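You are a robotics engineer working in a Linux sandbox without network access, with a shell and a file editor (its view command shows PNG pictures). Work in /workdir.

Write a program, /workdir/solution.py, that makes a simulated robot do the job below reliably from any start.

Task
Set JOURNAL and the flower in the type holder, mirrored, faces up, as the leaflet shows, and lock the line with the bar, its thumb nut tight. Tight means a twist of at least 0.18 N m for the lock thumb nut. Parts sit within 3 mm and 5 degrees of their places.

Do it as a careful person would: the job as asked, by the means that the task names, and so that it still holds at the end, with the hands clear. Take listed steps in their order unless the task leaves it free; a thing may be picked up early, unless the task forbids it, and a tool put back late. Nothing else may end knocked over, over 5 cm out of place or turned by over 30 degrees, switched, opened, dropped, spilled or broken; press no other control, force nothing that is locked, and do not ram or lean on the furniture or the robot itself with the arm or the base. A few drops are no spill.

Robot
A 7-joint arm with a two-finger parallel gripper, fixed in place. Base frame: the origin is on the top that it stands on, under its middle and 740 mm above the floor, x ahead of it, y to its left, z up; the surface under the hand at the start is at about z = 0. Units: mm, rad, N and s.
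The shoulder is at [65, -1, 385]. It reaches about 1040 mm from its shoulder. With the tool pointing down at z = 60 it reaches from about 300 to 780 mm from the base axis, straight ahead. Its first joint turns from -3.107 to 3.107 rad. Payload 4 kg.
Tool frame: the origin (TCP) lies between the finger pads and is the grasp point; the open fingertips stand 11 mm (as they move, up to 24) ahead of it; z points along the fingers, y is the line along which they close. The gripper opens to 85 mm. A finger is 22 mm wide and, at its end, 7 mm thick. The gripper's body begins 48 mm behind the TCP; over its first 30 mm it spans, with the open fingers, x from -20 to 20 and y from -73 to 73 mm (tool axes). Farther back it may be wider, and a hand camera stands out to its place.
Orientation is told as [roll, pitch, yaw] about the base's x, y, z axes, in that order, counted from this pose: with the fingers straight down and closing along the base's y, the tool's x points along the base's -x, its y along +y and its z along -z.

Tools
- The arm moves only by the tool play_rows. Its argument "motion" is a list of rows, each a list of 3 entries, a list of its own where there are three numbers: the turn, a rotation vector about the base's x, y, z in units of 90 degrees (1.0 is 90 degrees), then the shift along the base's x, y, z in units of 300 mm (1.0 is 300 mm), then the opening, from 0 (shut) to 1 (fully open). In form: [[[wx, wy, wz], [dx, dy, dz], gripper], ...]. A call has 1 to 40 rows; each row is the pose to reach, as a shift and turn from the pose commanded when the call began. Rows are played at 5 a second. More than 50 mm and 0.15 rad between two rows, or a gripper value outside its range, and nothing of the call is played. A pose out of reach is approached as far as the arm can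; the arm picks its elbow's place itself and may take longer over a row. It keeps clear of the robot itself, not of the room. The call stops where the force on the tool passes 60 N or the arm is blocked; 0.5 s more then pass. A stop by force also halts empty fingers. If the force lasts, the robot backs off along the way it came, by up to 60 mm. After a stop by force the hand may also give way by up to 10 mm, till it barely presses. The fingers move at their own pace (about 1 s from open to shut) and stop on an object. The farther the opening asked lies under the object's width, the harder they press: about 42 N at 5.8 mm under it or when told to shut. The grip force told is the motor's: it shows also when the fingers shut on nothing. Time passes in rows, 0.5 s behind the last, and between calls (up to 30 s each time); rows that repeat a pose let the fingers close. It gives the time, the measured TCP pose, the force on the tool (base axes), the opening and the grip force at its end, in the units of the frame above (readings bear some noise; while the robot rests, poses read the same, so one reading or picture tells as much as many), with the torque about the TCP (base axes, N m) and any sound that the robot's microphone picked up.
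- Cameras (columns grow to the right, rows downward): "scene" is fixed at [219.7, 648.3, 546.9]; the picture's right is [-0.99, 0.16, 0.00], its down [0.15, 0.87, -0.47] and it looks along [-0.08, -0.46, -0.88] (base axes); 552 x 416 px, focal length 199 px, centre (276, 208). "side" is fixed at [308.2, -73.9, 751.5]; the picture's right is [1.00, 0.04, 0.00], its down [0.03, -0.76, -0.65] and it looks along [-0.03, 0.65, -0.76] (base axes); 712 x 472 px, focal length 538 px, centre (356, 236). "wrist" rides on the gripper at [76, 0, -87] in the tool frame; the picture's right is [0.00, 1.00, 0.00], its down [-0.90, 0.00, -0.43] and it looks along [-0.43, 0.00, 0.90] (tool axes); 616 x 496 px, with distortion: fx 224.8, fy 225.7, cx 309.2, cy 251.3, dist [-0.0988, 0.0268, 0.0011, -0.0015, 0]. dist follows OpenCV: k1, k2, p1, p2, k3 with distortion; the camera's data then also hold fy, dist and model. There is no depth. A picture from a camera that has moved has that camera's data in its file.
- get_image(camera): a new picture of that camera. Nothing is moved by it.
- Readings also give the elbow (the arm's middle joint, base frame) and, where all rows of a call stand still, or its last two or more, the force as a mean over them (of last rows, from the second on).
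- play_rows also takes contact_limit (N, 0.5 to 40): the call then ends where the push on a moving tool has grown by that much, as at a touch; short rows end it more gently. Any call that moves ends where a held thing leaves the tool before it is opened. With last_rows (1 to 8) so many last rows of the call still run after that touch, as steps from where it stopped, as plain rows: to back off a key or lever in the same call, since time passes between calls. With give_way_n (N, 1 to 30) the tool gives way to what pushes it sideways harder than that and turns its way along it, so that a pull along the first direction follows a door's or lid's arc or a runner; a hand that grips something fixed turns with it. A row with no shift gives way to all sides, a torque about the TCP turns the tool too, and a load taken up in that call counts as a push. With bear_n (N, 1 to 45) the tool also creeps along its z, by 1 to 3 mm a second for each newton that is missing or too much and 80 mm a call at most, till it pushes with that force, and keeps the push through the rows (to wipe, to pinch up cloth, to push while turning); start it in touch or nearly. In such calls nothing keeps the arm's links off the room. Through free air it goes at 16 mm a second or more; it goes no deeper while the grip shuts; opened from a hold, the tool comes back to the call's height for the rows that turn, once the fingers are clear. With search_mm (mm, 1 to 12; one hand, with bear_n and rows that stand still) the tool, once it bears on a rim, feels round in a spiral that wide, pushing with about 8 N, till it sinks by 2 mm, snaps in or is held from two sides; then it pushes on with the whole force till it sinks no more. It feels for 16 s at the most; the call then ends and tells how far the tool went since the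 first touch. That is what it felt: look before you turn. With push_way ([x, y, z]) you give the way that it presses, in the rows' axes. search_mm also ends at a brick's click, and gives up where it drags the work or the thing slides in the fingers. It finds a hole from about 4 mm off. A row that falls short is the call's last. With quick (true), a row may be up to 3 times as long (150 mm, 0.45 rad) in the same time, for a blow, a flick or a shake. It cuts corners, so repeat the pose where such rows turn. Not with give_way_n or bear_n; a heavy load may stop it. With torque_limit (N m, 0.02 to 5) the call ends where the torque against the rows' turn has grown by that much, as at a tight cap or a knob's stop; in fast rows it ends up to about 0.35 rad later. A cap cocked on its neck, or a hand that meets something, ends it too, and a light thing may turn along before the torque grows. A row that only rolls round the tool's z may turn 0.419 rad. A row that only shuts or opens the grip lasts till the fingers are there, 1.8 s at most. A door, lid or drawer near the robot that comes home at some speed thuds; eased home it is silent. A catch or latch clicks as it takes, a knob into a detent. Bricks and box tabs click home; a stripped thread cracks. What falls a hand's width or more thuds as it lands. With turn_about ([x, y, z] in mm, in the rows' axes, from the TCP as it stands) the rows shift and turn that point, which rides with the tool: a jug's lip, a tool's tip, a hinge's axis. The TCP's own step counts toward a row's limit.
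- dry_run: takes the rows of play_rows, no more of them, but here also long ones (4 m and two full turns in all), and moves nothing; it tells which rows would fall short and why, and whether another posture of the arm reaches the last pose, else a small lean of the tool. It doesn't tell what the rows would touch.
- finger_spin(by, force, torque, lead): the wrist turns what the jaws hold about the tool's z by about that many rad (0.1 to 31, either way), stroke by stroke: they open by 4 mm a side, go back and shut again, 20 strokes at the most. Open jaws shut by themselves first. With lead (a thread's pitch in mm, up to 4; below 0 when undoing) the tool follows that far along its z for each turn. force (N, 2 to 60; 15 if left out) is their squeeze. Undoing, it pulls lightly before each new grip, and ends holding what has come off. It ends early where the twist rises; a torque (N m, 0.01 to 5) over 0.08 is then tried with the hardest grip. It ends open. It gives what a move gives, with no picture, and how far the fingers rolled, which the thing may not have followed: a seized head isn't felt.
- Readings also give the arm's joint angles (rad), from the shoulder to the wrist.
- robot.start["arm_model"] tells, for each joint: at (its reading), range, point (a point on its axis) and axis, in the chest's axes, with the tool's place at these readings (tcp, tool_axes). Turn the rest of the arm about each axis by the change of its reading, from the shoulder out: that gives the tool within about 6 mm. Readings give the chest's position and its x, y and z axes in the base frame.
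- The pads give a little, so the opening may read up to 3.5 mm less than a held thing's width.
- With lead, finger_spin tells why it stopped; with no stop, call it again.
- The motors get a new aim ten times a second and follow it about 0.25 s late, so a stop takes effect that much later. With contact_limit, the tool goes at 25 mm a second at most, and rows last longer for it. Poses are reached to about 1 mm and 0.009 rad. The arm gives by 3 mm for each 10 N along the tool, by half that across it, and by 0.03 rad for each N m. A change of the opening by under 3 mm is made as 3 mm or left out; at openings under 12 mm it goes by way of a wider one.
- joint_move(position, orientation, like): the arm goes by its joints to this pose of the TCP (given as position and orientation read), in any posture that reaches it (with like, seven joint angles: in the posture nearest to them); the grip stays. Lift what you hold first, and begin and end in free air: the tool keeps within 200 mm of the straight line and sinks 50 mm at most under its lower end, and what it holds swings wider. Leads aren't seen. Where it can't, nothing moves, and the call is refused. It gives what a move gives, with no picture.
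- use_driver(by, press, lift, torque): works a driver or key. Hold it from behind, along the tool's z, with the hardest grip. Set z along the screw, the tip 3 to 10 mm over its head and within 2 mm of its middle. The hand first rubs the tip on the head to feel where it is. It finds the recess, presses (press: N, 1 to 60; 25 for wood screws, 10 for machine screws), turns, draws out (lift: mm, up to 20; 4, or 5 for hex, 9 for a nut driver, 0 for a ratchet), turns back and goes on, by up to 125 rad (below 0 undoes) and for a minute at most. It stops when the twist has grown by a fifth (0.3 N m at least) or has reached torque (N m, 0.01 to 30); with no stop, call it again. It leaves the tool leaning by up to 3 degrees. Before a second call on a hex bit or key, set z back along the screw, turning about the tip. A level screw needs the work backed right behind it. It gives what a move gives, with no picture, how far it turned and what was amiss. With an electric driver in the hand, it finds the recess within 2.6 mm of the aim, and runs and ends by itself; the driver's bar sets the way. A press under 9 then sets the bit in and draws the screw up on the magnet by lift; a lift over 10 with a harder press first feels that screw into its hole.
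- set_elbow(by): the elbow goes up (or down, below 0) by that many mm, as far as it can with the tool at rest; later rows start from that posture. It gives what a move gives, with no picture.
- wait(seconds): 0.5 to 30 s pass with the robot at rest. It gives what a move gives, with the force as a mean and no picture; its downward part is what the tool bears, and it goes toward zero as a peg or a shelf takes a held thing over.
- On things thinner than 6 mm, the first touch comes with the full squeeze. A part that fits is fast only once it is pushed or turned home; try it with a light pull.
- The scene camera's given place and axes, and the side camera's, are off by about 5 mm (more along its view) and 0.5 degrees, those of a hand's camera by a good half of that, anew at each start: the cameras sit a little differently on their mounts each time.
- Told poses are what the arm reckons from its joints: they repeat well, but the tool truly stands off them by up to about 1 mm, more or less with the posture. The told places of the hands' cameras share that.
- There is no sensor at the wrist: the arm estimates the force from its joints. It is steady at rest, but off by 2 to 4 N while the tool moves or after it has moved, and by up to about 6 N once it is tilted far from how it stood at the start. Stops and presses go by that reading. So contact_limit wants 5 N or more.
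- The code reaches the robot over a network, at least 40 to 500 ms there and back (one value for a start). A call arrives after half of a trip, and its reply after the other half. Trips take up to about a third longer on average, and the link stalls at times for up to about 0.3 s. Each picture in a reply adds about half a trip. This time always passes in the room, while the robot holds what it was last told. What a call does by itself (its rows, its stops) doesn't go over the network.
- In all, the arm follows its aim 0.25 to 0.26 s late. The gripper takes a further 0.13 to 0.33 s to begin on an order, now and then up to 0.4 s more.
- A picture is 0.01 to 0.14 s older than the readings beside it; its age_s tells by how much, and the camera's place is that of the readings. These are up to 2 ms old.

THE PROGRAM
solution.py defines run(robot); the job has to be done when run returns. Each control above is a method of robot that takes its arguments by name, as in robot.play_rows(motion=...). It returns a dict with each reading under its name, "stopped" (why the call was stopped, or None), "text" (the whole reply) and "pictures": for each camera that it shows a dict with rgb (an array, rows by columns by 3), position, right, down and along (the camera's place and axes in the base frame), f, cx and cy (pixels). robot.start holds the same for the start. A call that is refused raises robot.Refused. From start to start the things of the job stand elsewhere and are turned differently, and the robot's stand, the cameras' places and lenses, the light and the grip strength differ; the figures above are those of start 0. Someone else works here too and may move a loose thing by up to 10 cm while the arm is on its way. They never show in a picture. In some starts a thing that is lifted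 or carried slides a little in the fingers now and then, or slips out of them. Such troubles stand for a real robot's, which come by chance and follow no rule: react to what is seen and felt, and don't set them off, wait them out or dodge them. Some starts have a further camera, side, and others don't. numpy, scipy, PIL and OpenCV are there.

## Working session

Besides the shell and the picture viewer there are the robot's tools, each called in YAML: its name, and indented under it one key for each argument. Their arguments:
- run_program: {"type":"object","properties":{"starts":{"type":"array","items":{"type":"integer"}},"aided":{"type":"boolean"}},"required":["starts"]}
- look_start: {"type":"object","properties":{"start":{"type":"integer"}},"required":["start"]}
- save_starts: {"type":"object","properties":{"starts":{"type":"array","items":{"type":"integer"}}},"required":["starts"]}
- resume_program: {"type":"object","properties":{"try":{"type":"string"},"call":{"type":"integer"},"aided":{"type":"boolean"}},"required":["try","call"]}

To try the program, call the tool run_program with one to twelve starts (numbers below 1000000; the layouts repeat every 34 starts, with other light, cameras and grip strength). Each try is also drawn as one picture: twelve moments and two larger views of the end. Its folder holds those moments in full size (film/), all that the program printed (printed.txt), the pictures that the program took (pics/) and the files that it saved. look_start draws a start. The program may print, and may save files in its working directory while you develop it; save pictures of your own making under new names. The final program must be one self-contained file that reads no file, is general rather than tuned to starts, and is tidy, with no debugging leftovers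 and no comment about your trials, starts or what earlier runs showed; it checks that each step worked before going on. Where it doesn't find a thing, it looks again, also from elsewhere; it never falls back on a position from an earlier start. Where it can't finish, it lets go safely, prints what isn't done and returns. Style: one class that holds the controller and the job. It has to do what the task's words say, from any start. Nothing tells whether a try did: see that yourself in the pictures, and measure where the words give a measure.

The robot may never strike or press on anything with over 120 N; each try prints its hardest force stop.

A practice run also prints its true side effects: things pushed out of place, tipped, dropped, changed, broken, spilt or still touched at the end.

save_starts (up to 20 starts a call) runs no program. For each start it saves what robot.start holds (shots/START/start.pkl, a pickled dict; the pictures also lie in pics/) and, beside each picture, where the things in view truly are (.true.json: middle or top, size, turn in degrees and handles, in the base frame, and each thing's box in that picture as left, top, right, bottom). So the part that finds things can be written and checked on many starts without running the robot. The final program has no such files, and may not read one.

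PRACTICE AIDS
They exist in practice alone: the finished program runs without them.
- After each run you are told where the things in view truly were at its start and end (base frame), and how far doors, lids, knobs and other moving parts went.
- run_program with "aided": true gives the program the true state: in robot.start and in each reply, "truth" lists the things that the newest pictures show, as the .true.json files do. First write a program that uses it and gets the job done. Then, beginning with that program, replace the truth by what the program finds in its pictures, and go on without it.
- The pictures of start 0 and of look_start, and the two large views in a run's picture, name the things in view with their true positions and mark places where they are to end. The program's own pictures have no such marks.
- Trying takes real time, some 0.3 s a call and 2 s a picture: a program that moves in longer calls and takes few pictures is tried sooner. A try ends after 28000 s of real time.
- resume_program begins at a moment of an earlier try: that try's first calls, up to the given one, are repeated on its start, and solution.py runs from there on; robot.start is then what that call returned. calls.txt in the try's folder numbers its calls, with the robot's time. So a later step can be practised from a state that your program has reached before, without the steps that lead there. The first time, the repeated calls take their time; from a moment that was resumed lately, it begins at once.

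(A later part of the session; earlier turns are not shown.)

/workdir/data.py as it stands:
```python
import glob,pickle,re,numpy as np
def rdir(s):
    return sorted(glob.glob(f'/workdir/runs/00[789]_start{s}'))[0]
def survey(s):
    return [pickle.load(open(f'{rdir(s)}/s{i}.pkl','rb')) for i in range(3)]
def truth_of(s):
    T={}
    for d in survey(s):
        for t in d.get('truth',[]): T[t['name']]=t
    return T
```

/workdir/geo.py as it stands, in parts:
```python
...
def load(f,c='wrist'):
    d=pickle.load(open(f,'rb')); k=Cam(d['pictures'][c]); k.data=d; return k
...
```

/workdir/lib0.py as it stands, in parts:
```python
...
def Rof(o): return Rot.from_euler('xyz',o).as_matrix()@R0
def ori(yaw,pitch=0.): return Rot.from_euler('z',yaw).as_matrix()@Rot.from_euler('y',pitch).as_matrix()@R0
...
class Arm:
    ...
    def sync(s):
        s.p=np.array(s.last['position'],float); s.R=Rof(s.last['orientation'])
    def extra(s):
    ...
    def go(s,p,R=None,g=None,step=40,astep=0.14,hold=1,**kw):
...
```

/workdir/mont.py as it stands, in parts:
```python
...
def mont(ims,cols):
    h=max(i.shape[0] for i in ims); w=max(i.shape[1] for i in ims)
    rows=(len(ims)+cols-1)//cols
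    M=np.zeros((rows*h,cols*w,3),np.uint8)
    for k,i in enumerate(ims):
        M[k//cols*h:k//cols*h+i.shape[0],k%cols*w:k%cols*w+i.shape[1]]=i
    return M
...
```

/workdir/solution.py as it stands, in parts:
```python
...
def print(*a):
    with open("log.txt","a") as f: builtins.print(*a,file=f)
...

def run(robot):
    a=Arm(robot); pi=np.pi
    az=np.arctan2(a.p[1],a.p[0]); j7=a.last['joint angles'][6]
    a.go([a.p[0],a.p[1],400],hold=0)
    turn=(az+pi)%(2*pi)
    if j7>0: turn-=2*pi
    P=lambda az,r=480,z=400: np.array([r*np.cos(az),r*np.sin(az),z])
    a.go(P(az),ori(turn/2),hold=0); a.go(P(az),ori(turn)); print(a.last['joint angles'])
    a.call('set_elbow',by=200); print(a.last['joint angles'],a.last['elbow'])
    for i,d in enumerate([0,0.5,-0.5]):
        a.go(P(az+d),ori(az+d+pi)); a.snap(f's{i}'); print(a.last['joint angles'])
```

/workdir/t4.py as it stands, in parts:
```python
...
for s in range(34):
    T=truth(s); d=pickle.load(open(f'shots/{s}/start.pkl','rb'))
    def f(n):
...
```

View /workdir/runs/008_start50/film.png

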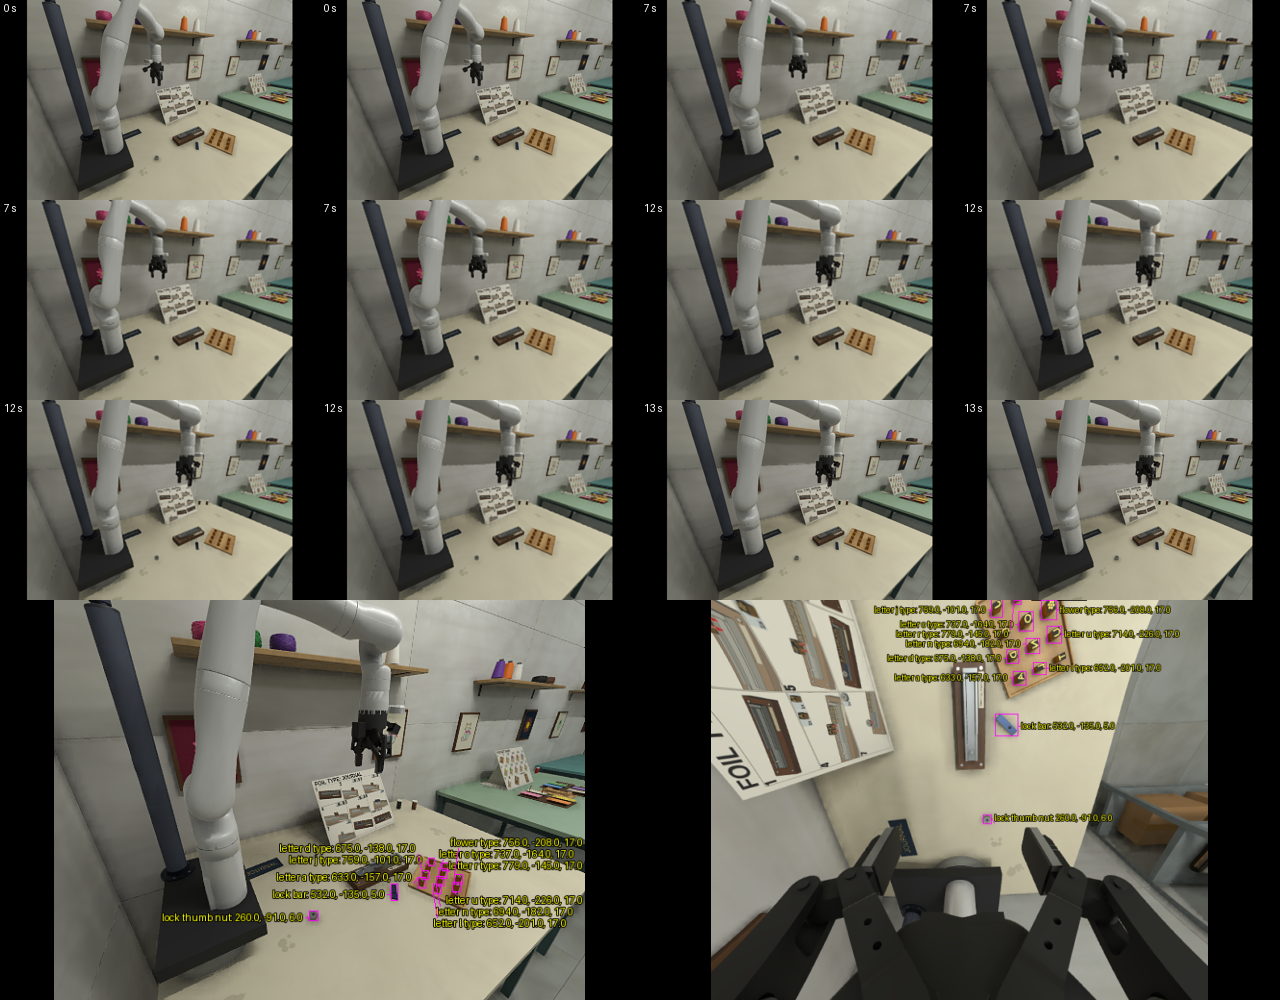

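```bash
cd /workdir
cat > vis.py <<'E'
from types import SimpleNamespace as Record
import cv2
import numpy as np
from scipy.spatial.transform import Rotation

def rot(vector): return Rotation.from_rotvec(vector).as_matrix()
def rot_z(a): return rot([0, 0, a])
def wrap(a): return (a + np.pi) % (2 * np.pi) - np.pi

def make_view(p):
    u, _, v = np.linalg.svd(np.array([p['right'], p['down'], p['along']], float).T)
    return Record(rgb=p['rgb'], log=np.log(p['rgb'].astype(np.float32) + 12), at=np.array(p['position'], float), axes=u @ v,
                  focal=np.array([p['f'], p.get('fy', p['f'])]), centre=np.array([p['cx'], p['cy']]), dist=p.get('dist', [0] * 5))

def project(view, points):
    q = (points - view.at) @ view.axes
    depth = np.maximum(q[..., 2], 0.42 * np.linalg.norm(q, axis=-1))
    x, y = q[..., 0] / depth, q[..., 1] / depth
    k1, k2, p1, p2, k3 = view.dist
    r = x * x + y * y
    gain = 1 + r * (k1 + r * (k2 + r * k3))
    return np.stack([x * gain + 2 * p1 * x * y + p2 * (r + 2 * x * x), y * gain + p1 * (r + 2 * y * y) + 2 * p2 * x * y], -1) * view.focal + view.centre

def clear_of_hand(uv):
    u, v = uv[..., 0], uv[..., 1]
    return (u > 2) & (u < 613) & (v > 3) & (v < 272 + 0.4 * np.maximum(abs(u - 309) - 90, 0))

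def grid(half, step):
    x, y = (np.arange(-round(h / step), round(h / step) + 1) * step for h in half)
    return np.meshgrid(x, y)

def flatten(view, origin, axes, half, step, image=None):
    x, y = grid(half, step)
    uv = project(view, origin + x[..., None] * axes[:, 0] + y[..., None] * axes[:, 1]).astype(np.float32)
    return cv2.remap(view.log if image is None else image, uv, None, cv2.INTER_CUBIC, borderMode=cv2.BORDER_REPLICATE), clear_of_hand(uv)

def holder_pattern(step):
    x, y = grid((128, 42), step)
    p = np.zeros(x.shape + (3,), np.float32)
    p[(abs(x) < 119.5) & (abs(y) < 34.6)] = -0.9, -1.25, -1.25
    p[(abs(x - 4.5) < 98.7) & (abs(y) < 15)] = -0.55, -0.5, -0.35
    p[(abs(x - 63) < 37) & (abs(y + 25) < 6)] = -0.15
    return cv2.GaussianBlur(p, (0, 0), 2.5 / step)

def stress_colour(im):
    return im + 1.5 * (im - im.mean(-1, keepdims=True))

def match(image, valid, pattern, step, angles):
    n = image.shape[0] // 2
    found = []
    for a in angles:
        m = cv2.getRotationMatrix2D((n, n), np.degrees(a), 1)
        size = image.shape[1::-1]
        score = cv2.matchTemplate(cv2.warpAffine(image, m, size, borderMode=cv2.BORDER_REPLICATE), pattern, cv2.TM_CCOEFF_NORMED)
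        h, w = pattern.shape[0] // 2, pattern.shape[1] // 2
        seen = cv2.blur(cv2.warpAffine(valid.astype(np.float32), m, size), pattern.shape[1::-1])[h:-h, w:-w]
        score[seen < 0.9] = -1
        r, c = np.unravel_index(score.argmax(), score.shape)
        found.append((score[r, c], rot_z(a) @ [(c + w - n) * step, (r + h - n) * step, 0], a))
    return max(found, key=lambda f: f[0])

def find_holder(view):
    o = np.array([*view.at[:2], 34.0])
    im, ok = flatten(view, o, np.eye(3), (600, 600), 5, cv2.GaussianBlur(view.log, (0, 0), 1))
    s, d, a = match(stress_colour(im), ok, stress_colour(holder_pattern(5)), 5, np.radians(np.arange(0, 180, 6)))
    o = o + d
    im, ok = flatten(view, o, np.eye(3), (160, 160), 2)
    s2, d, a = match(stress_colour(im), ok, stress_colour(holder_pattern(2)), 2, [a + t + e for t in (0, np.pi) for e in np.radians(np.arange(-6, 7, 1.5))])
    return s, s2, o + d, wrap(a)
E
cat > t5.py <<'E'
from vis import *; from data import *; import time
t=time.time()
for s in range(34,68):
    out=[]
    for d in survey(s):
        a,b,o,y=find_holder(make_view(d['pictures']['wrist'])); out.append('%.2f %.2f (%4d %4d %4d)'%(a,b,o[0],o[1],np.degrees(y)))
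    print(s,' | '.join(out))
print((time.time()-t)/102)
E
python t5.py
```

```text
34 0.59 0.65 (  94  468   45) | 0.42 0.44 (-585  211  -44) | 0.55 0.53 ( 102  465   45)
35 0.49 0.40 ( 531  379  -10) | 0.77 0.78 ( 449  202    0) | 0.37 0.38 ( 310 -249    0)
36 0.54 0.55 ( 396  260    1) | 0.43 0.41 ( 385  254   -1) | 0.62 0.64 ( 399  254    0)
37 0.47 0.41 ( 500  233 -180) | 0.70 0.74 ( 498  255    0) | 0.38 0.34 ( 538 -197 -180)
38 0.42 0.42 ( 517  507   -2) | 0.53 0.36 ( 372  284    1) | 0.61 0.65 ( 396  261    1)
39 0.54 0.48 ( 499  210    1) | 0.56 0.65 ( 498  210    1) | 0.51 0.44 ( 497  176 -180)
40 0.50 0.38 ( 185  679  166) | 0.54 0.37 ( 385  277 -180) | 0.78 0.86 ( 399  205    0)
41 0.51 0.43 ( 448  258    0) | 0.58 0.57 ( 447  258    1) | 0.37 0.34 ( 581 -197    1)
42 0.50 0.38 ( 460  464   -7) | 0.73 0.81 ( 397  208    0) | 0.44 0.39 ( 381 -230    0)
43 0.47 0.48 ( 445  497 -176) | 0.50 0.39 ( 384  253    0) | 0.82 0.88 ( 402  256    0)
44 0.49 0.43 ( 444  229 -180) | 0.65 0.67 ( 445  252    0) | 0.37 0.35 ( 312 -199    0)
45 0.79 0.86 ( 276  357   45) | 0.40 0.44 ( 280  352   45) | 0.47 0.31 ( 198  512 -151)
46 0.51 0.44 ( 448  193  176) | 0.72 0.79 ( 446  211    0) | 0.43 0.39 ( 407 -229    0)
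47 0.40 0.39 ( 341 -267    0) | 0.65 0.66 ( 442  152    0) | 0.39 0.37 ( 256 -294    0)
48 0.45 0.45 ( 700   -7 -129) | 0.43 0.40 ( 657 -365   43) | 0.42 0.33 ( 235 -643   57)
49 0.60 0.65 ( 393  264    0) | 0.46 0.46 ( 529  452   -3) | 0.59 0.60 ( 398  258   -1)
50 0.47 0.42 ( 548  -46   -1) | 0.47 0.42 ( 548  -47   -1) | 0.60 0.70 ( 548  -42    0)
51 0.49 0.54 ( 494  260    1) | 0.46 0.34 ( 184  489    2) | 0.55 0.52 ( 495  255   -1)
52 0.37 0.35 ( 438 -216    0) | 0.80 0.84 ( 394  203    0) | 0.48 0.46 ( 325 -240    0)
53 0.66 0.74 ( 445  255    0) | 0.44 0.46 ( 602  470  163) | 0.52 0.45 ( 447  260 -180)
54 0.79 0.84 ( 442  209    0) | 0.48 0.45 ( 473  459  175) | 0.53 0.42 ( 498  442   -7)
55 0.49 0.44 ( 492  139 -180) | 0.80 0.84 ( 489  155    0) | 0.51 0.45 ( 335 -283    0)
56 0.66 0.69 ( 394  162    0) | 0.46 0.43 ( 389  153   -1) | 0.42 0.43 ( 405  156   -4)
57 0.75 0.78 ( 443  256    0) | 0.40 0.30 ( 154  483    6) | 0.47 0.44 ( 448  250  169)
58 0.76 0.81 ( 349  256    0) | 0.43 0.43 ( 345  250   -1) | 0.50 0.39 ( 511  529    1)
59 0.54 0.47 ( 447  204   -1) | 0.66 0.70 ( 447  209    1) | 0.43 0.42 ( 418 -231    0)
60 0.43 0.41 ( 353 -267    0) | 0.71 0.73 ( 446  157    1) | 0.42 0.41 ( 283 -294    0)
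61 0.53 0.42 ( 337  598  165) | 0.55 0.41 ( 484  153   -1) | 0.72 0.76 ( 497  158    0)
62 0.54 0.49 ( 447  249   -1) | 0.59 0.68 ( 447  255    0) | 0.46 0.46 ( 436 -181    0)
63 0.42 0.41 ( 345 -217    0) | 0.75 0.78 ( 392  207    0) | 0.38 0.37 ( 287 -240    0)
64 0.60 0.59 ( 398  208    1) | 0.48 0.45 ( 557  399   -7) | 0.60 0.57 ( 399  201   -1)
65 0.37 0.43 ( 448  437 -180) | 0.59 0.62 ( 365  159    0) | 0.52 0.47 ( 280 -283    0)
66 0.49 0.45 ( 452  196  169) | 0.78 0.81 ( 451  208    0) | 0.41 0.43 ( 327 -246    0)
67 0.37 0.34 ( 198 -618  176) | 0.51 0.68 ( 252 -391  -91) | 0.39 0.36 (-196 -514  -90)
0.26330741947772457
```

```bash
cd /workdir && cat > t6.py <<'E'
from vis import *; from data import *; from mont import mont
def table_colour(view):
    px=cv2.GaussianBlur(view.log,(0,0),2)[10:270:4,60:556:4].reshape(-1,3)
    c=np.c_[px[:,0]-px[:,1],px[:,1]-px[:,2]]
    d=np.array([(np.abs(c-k).max(1)<0.02).sum()*np.exp(2*p) for k,p in zip(c[::20],px[::20,1])])
    k=c[::20][d.argmax()]
    return np.median(px[np.abs(c-k).max(1)<0.02],0)
ims=[]
for s,i in [(34,0),(36,0),(37,1),(40,2),(43,2),(45,0),(48,1),(67,1),(58,1)]:
    v=make_view(survey(s)[i]['pictures']['wrist']); t=table_colour(v); L=cv2.GaussianBlur(v.log,(0,0),0.8)-t
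    print(s,np.exp(t).round()-12)
    f=[L[...,0]-L[...,1],L[...,1]-L[...,2]]
    ims+=[np.hstack([v.rgb[:300,80:540,::-1]]+[cv2.applyColorMap(np.clip(128+g[:300,80:540]*320,0,255).astype(np.uint8),cv2.COLORMAP_JET) for g in f])[::1,::1]]
cv2.imwrite('v/a.jpg',cv2.resize(mont(ims[:8],2),None,fx=.7,fy=.7,interpolation=cv2.INTER_AREA),[1,90])
E
python t6.py
```

```text
34 [220. 205. 178.]
36 [161. 167. 153.]
37 [169. 161. 139.]
40 [161. 153. 132.]
43 [231. 214. 182.]
45 [178. 181. 170.]
48 [162. 155. 137.]
67 [224. 208. 173.]
58 [154. 144. 122.]
```

View /workdir/v/a.jpg

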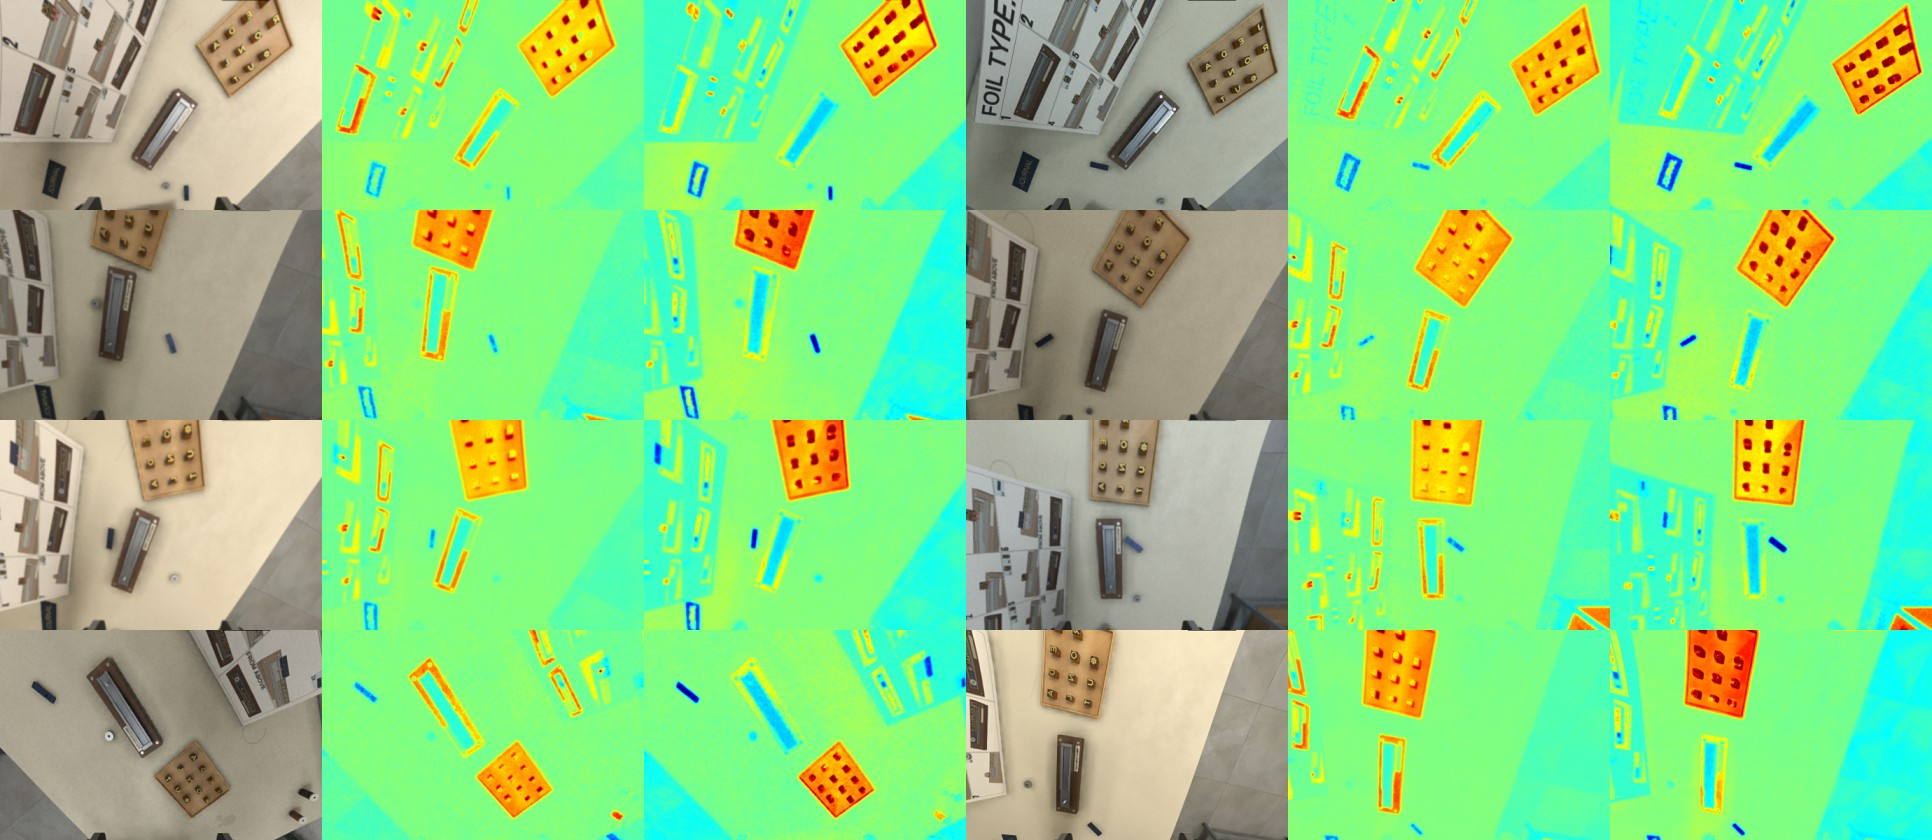

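```bash
cd /workdir && python - <<'E'
s=open('vis.py').read()
s=s[:s.index('def holder_pattern')]
s=s.replace("log=np.log(p['rgb'].astype(np.float32) + 12)","tint=np.log(p['rgb'].astype(np.float32) + 12) @ TINT").replace("view.log if image","view.tint if image")
s=s.replace("def rot(vector)","TINT = np.array([[1, -1, 0], [0, 1, -1], [0, 0.15, 0]], np.float32).T\nWOOD, STEEL, LABEL, NAVY = (0.22, 0.08, -0.17), (-0.06, -0.15, -0.07), (0.02, 0, -0.02), (-0.22, -0.42, -0.17)\ndef rot(vector)")
s+='''
def box(x, y, z):
    return np.array([[a, b, c] for a in x for b in y for c in z], float)

def ring(radius, z, x=0.0, y=0.0, count=24):
    t = np.arange(count) * 2 * np.pi / count
    return np.c_[x + radius * np.cos(t), y + radius * np.sin(t), np.full(count, z)]

HOLDER = Record(half=(128, 44), level=28, blobs=[
    (box((-119.5, 119.5), (-34.6, 34.6), (0, 28)), WOOD), (box((26, 100.3), (-31.2, -18.9), (28,)), LABEL),
    (box((-94.2, -30.3), (-15, 15), (28, 43)), STEEL), (box((-30.3, 103.2), (-15, 15), (28, 50)), STEEL)])

def render(shape, eye, step):
    size = np.round(np.array(shape.half) / step).astype(int)
    pattern = np.zeros((3 * (2 * size[1] + 1), 3 * (2 * size[0] + 1), 3), np.float32)
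    for points, colour in shape.blobs:
        flat = eye[:2] + (points[:, :2] - eye[:2]) * ((shape.level - eye[2]) / (points[:, 2:] - eye[2]))
        cv2.fillConvexPoly(pattern, cv2.convexHull(np.round(16 * (3 * (flat / step + size) + 1)).astype(np.int32)), colour, shift=4)
    return cv2.GaussianBlur(pattern, (0, 0), 2.5)[1::3, 1::3].copy()

def match(view, shape, near, reach, step, yaws, count=1):
    image = cv2.GaussianBlur(view.tint, (0, 0), max(0.3, 0.4 * step * view.focal[0] / np.linalg.norm(view.at - near)))
    found = []
    for yaw in yaws:
        axes = rot_z(yaw)
        pattern = render(shape, (view.at - near) @ axes, step)
        flat, seen = flatten(view, near + [0, 0, shape.level], axes, np.array(shape.half) + reach, step, image)
        score = cv2.matchTemplate(flat, pattern, cv2.TM_CCOEFF_NORMED)
        h, w = pattern.shape[0] // 2, pattern.shape[1] // 2
        score[cv2.blur(seen.astype(np.float32), pattern.shape[1::-1])[h:-h, w:-w] < 0.9] = -1
        for _ in range(count):
            r, c = np.unravel_index(score.argmax(), score.shape)
            found.append(Record(score=score[r, c], yaw=wrap(yaw), at=near + axes @ [(c - score.shape[1] // 2) * step, (r - score.shape[0] // 2) * step, 0]))
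            cv2.circle(score, (int(c), int(r)), min(h, w) * 2, -1, -1)
    best = []
    for f in sorted(found, key=lambda f: -f.score):
        if len(best) < count and all(np.linalg.norm(f.at - b.at) > 2 * min(shape.half) for b in best):
            best.append(f)
    return best

def find_holder(view):
    out = []
    for f in match(view, HOLDER, view.at * [1, 1, 0], 500, 7, np.radians(np.arange(0, 180, 7.5)), 3):
        g = match(view, HOLDER, f.at, 40, 2.5, [f.yaw + t + e for t in (0, np.pi) for e in np.radians(np.arange(-8, 9, 2))])[0]
        g.first = f.score
        out.append(g)
    return sorted(out, key=lambda f: -f.score)
'''
open('vis.py','w').write(s)
E
cat > t5.py <<'E'
from vis import *; from data import *; import time
t=time.time()
for s in range(34,68):
    out=[]
    for d in survey(s):
        f=find_holder(make_view(d['pictures']['wrist'])); g=f[0]; out.append('%.2f %.2f (%4d %4d %4d) %.2f'%(g.first,g.score,g.at[0],g.at[1],np.degrees(g.yaw),f[1].score))
    print(s,' | '.join(out))
print((time.time()-t)/102)
E
python t5.py
```

```text
34 0.90 0.87 (  93  466   45) 0.56 | 0.62 0.78 (  93  461   45) 0.40 | 0.67 0.85 (  95  468   45) 0.27
35 0.55 0.87 ( 447  202    0) 0.37 | 0.84 0.91 ( 449  204    0) 0.46 | 0.37 0.34 ( 721 -267   20) 0.32
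36 0.82 0.85 ( 397  260    0) 0.45 | 0.62 0.76 ( 394  257    0) 0.28 | 0.77 0.89 ( 395  257    0) 0.22
37 0.56 0.87 ( 498  256    0) 0.36 | 0.84 0.92 ( 499  256    0) 0.23 | 0.33 0.50 ( -62 -662    4) 0.22
38 0.60 0.71 ( 394  255    0) 0.47 | 0.34 0.60 ( 407  261   -1) 0.27 | 0.87 0.86 ( 395  257    0) 0.54
39 0.68 0.89 ( 500  208    0) 0.37 | 0.87 0.86 ( 499  207    0) 0.55 | 0.47 0.88 ( 497  207    0) 0.35
40 0.66 0.80 ( 401  201    0) 0.40 | 0.49 0.71 ( 407  203   -4) 0.27 | 0.93 0.92 ( 396  202    0) 0.57
41 0.52 0.88 ( 447  263    0) 0.15 | 0.75 0.90 ( 445  262    0) 0.29 | 0.36 0.49 ( -95 -670    3) 0.33
42 0.53 0.77 ( 400  210   -1) 0.37 | 0.89 0.91 ( 396  205    0) 0.57 | 0.41 0.36 ( 174 -584   45) 0.29
43 0.66 0.82 ( 401  256    0) 0.25 | 0.58 0.79 ( 401  253   -2) 0.38 | 0.93 0.93 ( 400  255    0) 0.55
44 0.55 0.88 ( 444  258    0) 0.38 | 0.82 0.91 ( 445  255    0) 0.58 | 0.36 0.35 ( 725 -236   24) 0.31
45 0.93 0.93 ( 275  355   45) 0.34 | 0.61 0.77 ( 276  353   45) 0.56 | 0.59 0.83 ( 278  357   46) 0.36
46 0.61 0.87 ( 448  209    0) 0.30 | 0.92 0.90 ( 446  208    0) 0.59 | 0.40 0.35 ( 209 -575   48) 0.30
47 0.42 0.37 ( 216 -586   50) 0.30 | 0.75 0.87 ( 443  158    0) 0.27 | 0.34 0.47 (-135 -751    5) 0.32
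48 0.53 0.82 ( 575  212 -135) 0.54 | 0.68 0.87 ( 576  211 -135) 0.55 | 0.35 0.83 ( 573  208 -136) 0.43
49 0.89 0.88 ( 392  261    0) 0.57 | 0.57 0.75 ( 387  258    0) 0.28 | 0.72 0.86 ( 395  261    0) 0.45
50 0.61 0.75 ( 547  -41    0) 0.47 | 0.61 0.75 ( 546  -40    0) 0.54 | 0.91 0.87 ( 549  -44    0) 0.54
51 0.86 0.83 ( 494  258    0) 0.52 | 0.58 0.78 ( 495  253    0) 0.30 | 0.72 0.89 ( 495  260    0) 0.29
52 0.43 0.37 ( 190 -528   48) 0.21 | 0.88 0.91 ( 392  206    0) 0.59 | 0.40 0.34 ( 155 -607   45) 0.30
53 0.93 0.88 ( 445  253    0) 0.54 | 0.62 0.76 ( 446  249    0) 0.37 | 0.66 0.87 ( 445  255    0) 0.33
54 0.94 0.92 ( 444  210    0) 0.55 | 0.66 0.74 ( 441  205    0) 0.37 | 0.60 0.88 ( 444  208    0) 0.37
55 0.61 0.87 ( 491  158    0) 0.35 | 0.90 0.93 ( 490  155    0) 0.59 | 0.37 0.29 ( 421 -473   90) 0.28
56 0.87 0.90 ( 393  160    0) 0.58 | 0.66 0.79 ( 387  153   -2) 0.55 | 0.55 0.78 ( 402  159    0) 0.46
57 0.84 0.92 ( 444  258    0) 0.25 | 0.75 0.81 ( 443  255    0) 0.53 | 0.55 0.87 ( 444  259    0) 0.37
58 0.89 0.91 ( 347  256    0) 0.32 | 0.64 0.74 ( 347  252   -2) 0.30 | 0.43 0.57 ( 368  259  178) 0.27
59 0.69 0.88 ( 445  206    0) 0.29 | 0.92 0.88 ( 446  206    0) 0.57 | 0.41 0.36 ( 210 -576   49) 0.31
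60 0.48 0.79 ( 450  156    2) 0.37 | 0.84 0.88 ( 445  157    0) 0.58 | 0.35 0.31 ( 695 -306   18) 0.27
61 0.72 0.81 ( 497  158    0) 0.50 | 0.61 0.76 ( 495  154   -2) 0.35 | 0.89 0.93 ( 498  159    0) 0.53
62 0.68 0.87 ( 446  255    0) 0.47 | 0.91 0.87 ( 446  255    0) 0.55 | 0.42 0.36 ( 218 -524   47) 0.28
63 0.39 0.38 ( 409  240  146) 0.37 | 0.86 0.90 ( 391  208    0) 0.58 | 0.36 0.32 ( 704 -259   22) 0.31
64 0.88 0.87 ( 396  206    0) 0.47 | 0.61 0.68 ( 395  200   -2) 0.27 | 0.73 0.88 ( 398  204    0) 0.28
65 0.43 0.38 ( 158 -568   46) 0.22 | 0.67 0.73 ( 360  160    0) 0.22 | 0.41 0.34 ( 114 -647   45) 0.26
66 0.57 0.87 ( 450  204    0) 0.37 | 0.91 0.93 ( 450  207    0) 0.53 | 0.39 0.33 ( 418 -443   90) 0.31
67 0.37 0.38 ( 324 -476   -2) 0.29 | 0.73 0.88 ( 255 -390  -90) 0.44 | 0.38 0.72 (-729  -67 -179) 0.36
0.3044193983078003
```

```bash
cd /workdir && cat > t7.py <<'E'
from vis import *; from data import *; from mont import mont
from lib0 import Rof
# hand seen from the side of its x-z plane
cands=[]
for s in range(34):
    d=pickle.load(open(f'shots/{s}/start.pkl','rb'))
    for c in ['scene','side']:
        if c in d['pictures']:
            v=make_view(d['pictures'][c]); p=np.array(d['position'])+[0,0,70]; r=p-v.at; n=np.linalg.norm(r); uv=project(v,p)
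            if 60<uv[0]<v.rgb.shape[1]-60 and 70<uv[1]<v.rgb.shape[0]-60: cands.append((abs(r[1])/n,abs(r[0])/n,v.focal[0]/n,s,c,v,d))
ims=[]
for k in (0,1):
  for t in sorted(cands,key=lambda t:-t[k]**6*t[2])[:3]:
    v,d=t[5],t[6]; R=Rof(d['orientation']); ax=R[:,[k,2]]
    im,_=flatten(v,np.array(d['position'])-80*R[:,2],ax,(130,130),.5,v.rgb); im=(255*(im[...,::-1]/255.)**.6).astype(np.uint8)
    for g in range(-120,121,20):
        cv2.line(im,(260+2*g,0),(260+2*g,520),(0,255,255) if g==0 else (120,160,160),1); cv2.line(im,(0,260+2*g),(520,260+2*g),(120,160,160),1)
        cv2.putText(im,str(g),(250+2*g,12),0,.35,(0,0,255)); cv2.putText(im,str(g-80),(0,260+2*g),0,.35,(0,0,255))
    print(np.round(t[:3],2),t[3:5]); ims.append(im)
cv2.imwrite('v/a.jpg',mont(ims,3))
ims=[]
for s,i in [(62,0),(34,0),(65,1)]:
    v=make_view(survey(s)[i]['pictures']['wrist']); ims.append(cv2.resize(v.rgb[200:420,180:440,::-1],None,fx=2,fy=2))
for s in (28,0,1):
    d=pickle.load(open(f'shots/{s}/start.pkl','rb')); v=make_view(d['pictures']['side' if s!=1 else 'scene']); uv=project(v,np.array([80.,60,40])).astype(int)
    ims.append(cv2.resize(cv2.getRectSubPix(v.rgb[...,::-1].copy(),(260,220),tuple(map(float,uv))),None,fx=2,fy=2))
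cv2.imwrite('v/b.jpg',(255*(mont(ims,3)/255.)**.6).astype(np.uint8))
E
python t7.py
```

```text
[0.92 0.14 0.64] (4, 'scene')
[0.87 0.26 0.8 ] (14, 'side')
[0.98 0.03 0.29] (2, 'scene')
[0.02 0.92 0.94] (15, 'side')
[0.04 0.85 0.79] (17, 'side')
[0.15 0.79 0.88] (5, 'side')
```

View /workdir/v/a.jpg

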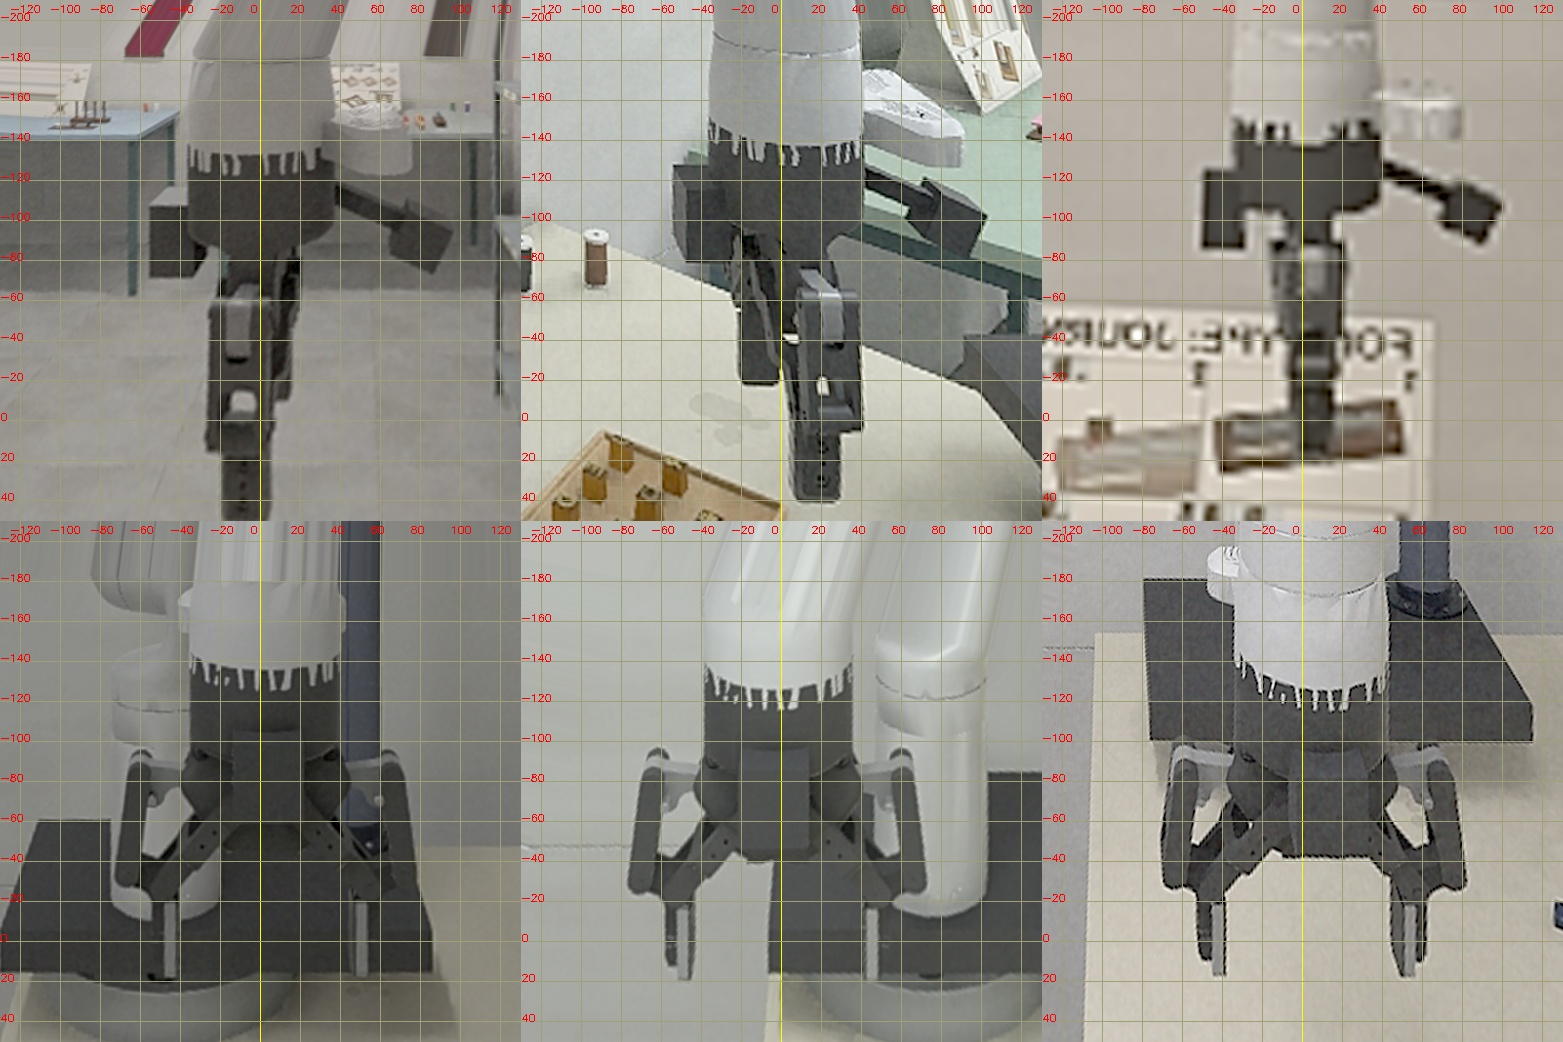

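View /workdir/v/b.jpg

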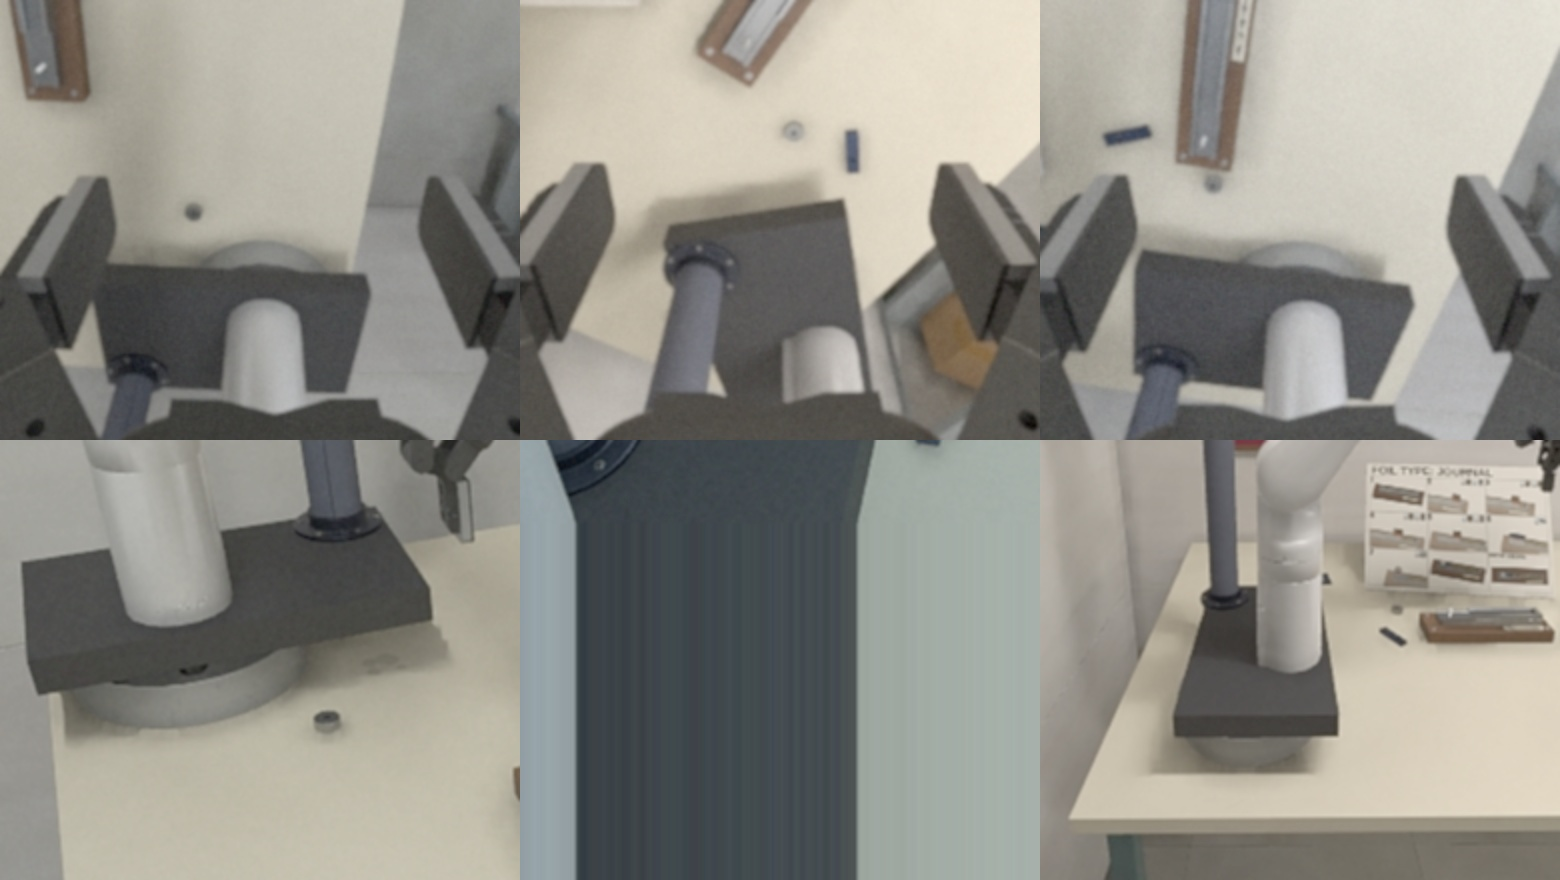

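```bash
cd /workdir && cat > t7.py <<'E'
from vis import *; from data import *; from mont import mont
ims=[]
V=[make_view(survey(s)[i]['pictures']['wrist']) for s,i in [(62,0),(34,0),(65,1)]]
V+=[make_view(pickle.load(open(f'shots/{s}/start.pkl','rb'))['pictures'][c]) for s,c in [(28,'side'),(0,'side'),(1,'scene')]]
B=box((-110,110),(-130,250),(70,100))
for v in V:
    c=project(v,np.array([40.,80,60])); k=1.5 if v.focal[0]>300 else 3
    M=np.array([[k,0,300-k*c[0]],[0,k,220-k*c[1]]]); im=cv2.warpAffine((255*(v.rgb[...,::-1]/255.)**.6).astype(np.uint8),M,(600,440),flags=cv2.INTER_CUBIC)
    for i in range(8):
        for j in range(i):
            if (B[i]!=B[j]).sum()==1: cv2.polylines(im,[((project(v,np.linspace(B[i],B[j],10))-c)*k+[300,220]).astype(np.int32)],False,(0,255,0))
    cv2.polylines(im,[((project(v,ring(125,0))-c)*k+[300,220]).astype(np.int32)],True,(0,0,255))
    ims.append(im)
cv2.imwrite('v/b.jpg',mont(ims,3))
E
python t7.py
python - <<'E'
lib=open('/workdir/lib0.py').read()
open('/workdir/solution.py','w').write(lib+'''
def run(robot):
    a=Arm(robot); pi=np.pi
    az=np.arctan2(a.p[1],a.p[0]); j7=a.last['joint angles'][6]
    turn=(az+pi)%(2*pi)
    if j7>0: turn-=2*pi
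    P=lambda az,r=400,z=320: np.array([r*np.cos(az),r*np.sin(az),z])
    a.go(P(az),ori(turn/2),hold=0); a.go(P(az),ori(turn))
    a.go([300,150,200],ori(pi+.7))
    def dry(p,R):
        w=Rot.from_matrix(R@a.R.T).as_rotvec(); d=np.array(p)-a.p
        r=robot.dry_run(motion=[[list(w/(pi/2)),list(d/300),1]]); return r
    for t in (0,-.2,.2,.3,.4,.5,.7): 
        r=dry([160,99,27],ori(pi+.78,-t)); print(t,r['text'][:420].replace(chr(10),' / '),r['stopped'])
    print(list(r))
    for p in ([130,200,27],[100,270,27]): print(dry(p,ori(pi+1.2,-.3))['text'][:420])
''')
E
```

```text
(no output)
```

View /workdir/v/b.jpg

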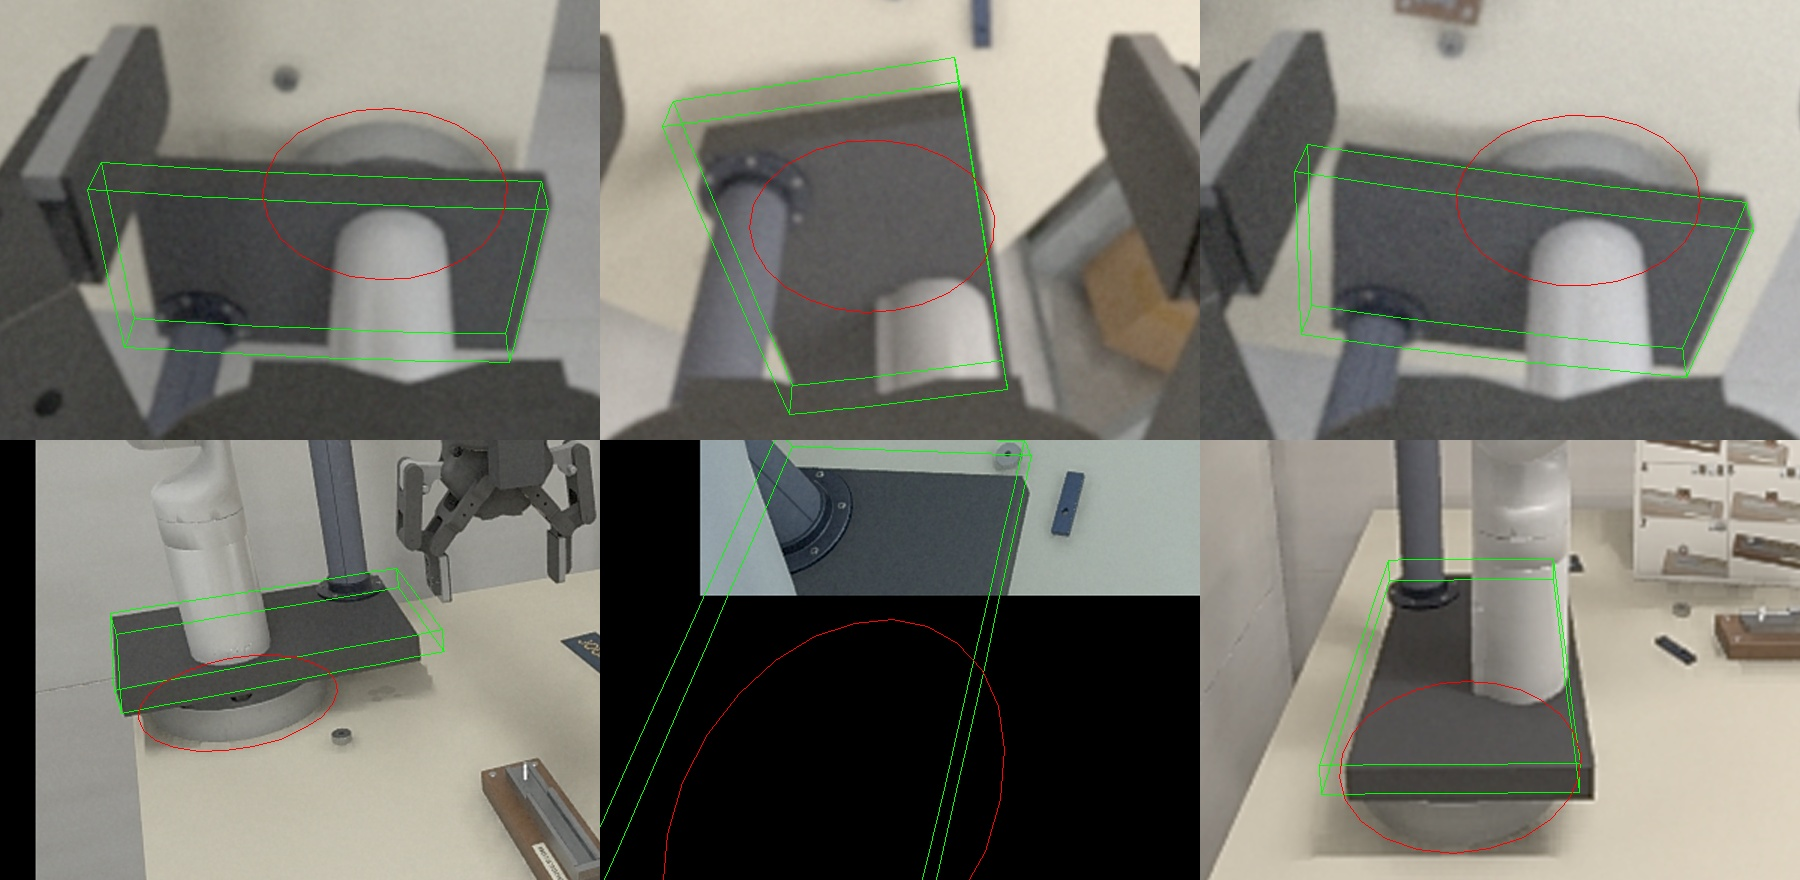

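run_program:
  starts: [62]
  aided: true

```text
start 62: the program ran to its end; ended at 11 s after 12 calls; force stops 0; side effects: none; picture: runs/010_start62/film.png
truly, at the start (base frame, mm): letter j type middle [765.0, 368.0, 17.0], turned -1.0 degrees; letter o type middle [718.0, 321.0, 17.0], turned -1.0 degrees; letter u type middle [671.0, 273.0, 17.0], turned -1.0 degrees; letter r type middle [764.0, 320.0, 17.0], turned -1.0 degrees; letter n type middle [672.0, 321.0, 17.0], turned -1.0 degrees; letter a type middle [627.0, 370.0, 17.0], turned -1.0 degrees; letter l type middle [626.0, 322.0, 17.0], turned -1.0 degrees; flower type middle [717.0, 273.0, 17.0], turned -1.0 degrees; lock bar middle [446.0, 381.0, 5.0], turned -39.0 degrees; lock thumb nut middle [160.0, 99.0, 6.0], turned -90.0 degrees; letter t type middle [625.0, 274.0, 17.0], turned -1.0 degrees
truly, at the end (base frame, mm): letter j type middle [765.0, 368.0, 17.0], turned -1.0 degrees; letter o type middle [718.0, 321.0, 17.0], turned -1.0 degrees; letter u type middle [671.0, 273.0, 17.0], turned -1.0 degrees; letter r type middle [764.0, 320.0, 17.0], turned -1.0 degrees; letter n type middle [672.0, 321.0, 17.0], turned -1.0 degrees; letter a type middle [627.0, 370.0, 17.0], turned -1.0 degrees; letter l type middle [626.0, 322.0, 17.0], turned -1.0 degrees; flower type middle [717.0, 273.0, 17.0], turned -1.0 degrees; lock bar middle [446.0, 381.0, 5.0], turned -39.0 degrees; lock thumb nut middle [160.0, 99.0, 6.0], turned -90.0 degrees; letter t type middle [625.0, 274.0, 17.0], turned -1.0 degrees; leaflet middle [433.0, 553.0, 133.0], turned -5.0 degrees; foil proof board middle [90.0, 486.0, 2.0], turned 6.0 degrees
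3.0 go [399.5  19.9 320. ] err [-0.3 -0.5  0.5] [ 2  1 -2] [1.9, -0.3, 0.7] 85.3 0.1  
6.3 go [399.5  19.9 320. ] err [-0.  -0.1  0.3] [-4  2 -2] [0.4, 0.4, 0.4] 85.3 0.2  
8.6 go [300. 150. 200.] err [-0.7  0.5  0. ] [-1  2  0] [0.9, -0.4, -1.2] 85.3 0.0  
0 would fall short: row 1 (row 1: joint 4 at its end (1 is at the shoulder); short by 147.0 mm and 0.052 rad; no clear posture reaches the last pose from here; it does with the tool turned by [0.0, 0.524, 0.0] rad about the base axes) None
-0.2 would fall short: row 1 (row 1: joint 4 at its end (1 is at the shoulder); short by 166.0 mm and 0.157 rad; no clear posture reaches the last pose from here) None
0.2 would fall short: row 1 (row 1: joint 4 at its end (1 is at the shoulder); short by 99.0 mm and 0.087 rad; no clear posture reaches the last pose from here; it does with the tool turned by [0.367, 0.367, -0.105] rad about the base axes) None
0.3 would fall short: row 1 (row 1: the arm would meet the robot's body; short by 24.0 mm and 0.017 rad; no clear posture reaches the last pose from here; it does with the tool turned by [0.0, 0.262, -0.052] rad about the base axes) None
0.4 would fall short: row 1 (row 1: the arm would meet the robot's body; short by 20.0 mm and 0.035 rad; no clear posture reaches the last pose from here; it does with the tool turned by [0.175, 0.175, -0.105] rad about the base axes) None
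0.5 would fall short: row 1 (row 1: the arm would meet the robot's body; short by 16.0 mm and 0.035 rad; no clear posture reaches the last pose from here; it does with the tool turned by [0.157, 0.157, -0.122] rad about the base axes) None
0.7 would fall short: row 1 (row 1: the arm would meet the robot's body; short by 6.0 mm and 0.017 rad; another posture of the arm reaches the last pose) None
['stopped', 'text', 'would fall short', 'truth', 'pictures']
would fall short: row 1 (row 1: the arm would meet the robot's body; short by 67.0 mm and 0.157 rad; no clear posture reaches the last pose from here; it does with the tool turned by [-0.244, 0.087, 0.0] rad about the base axes)
every row is in reach
```

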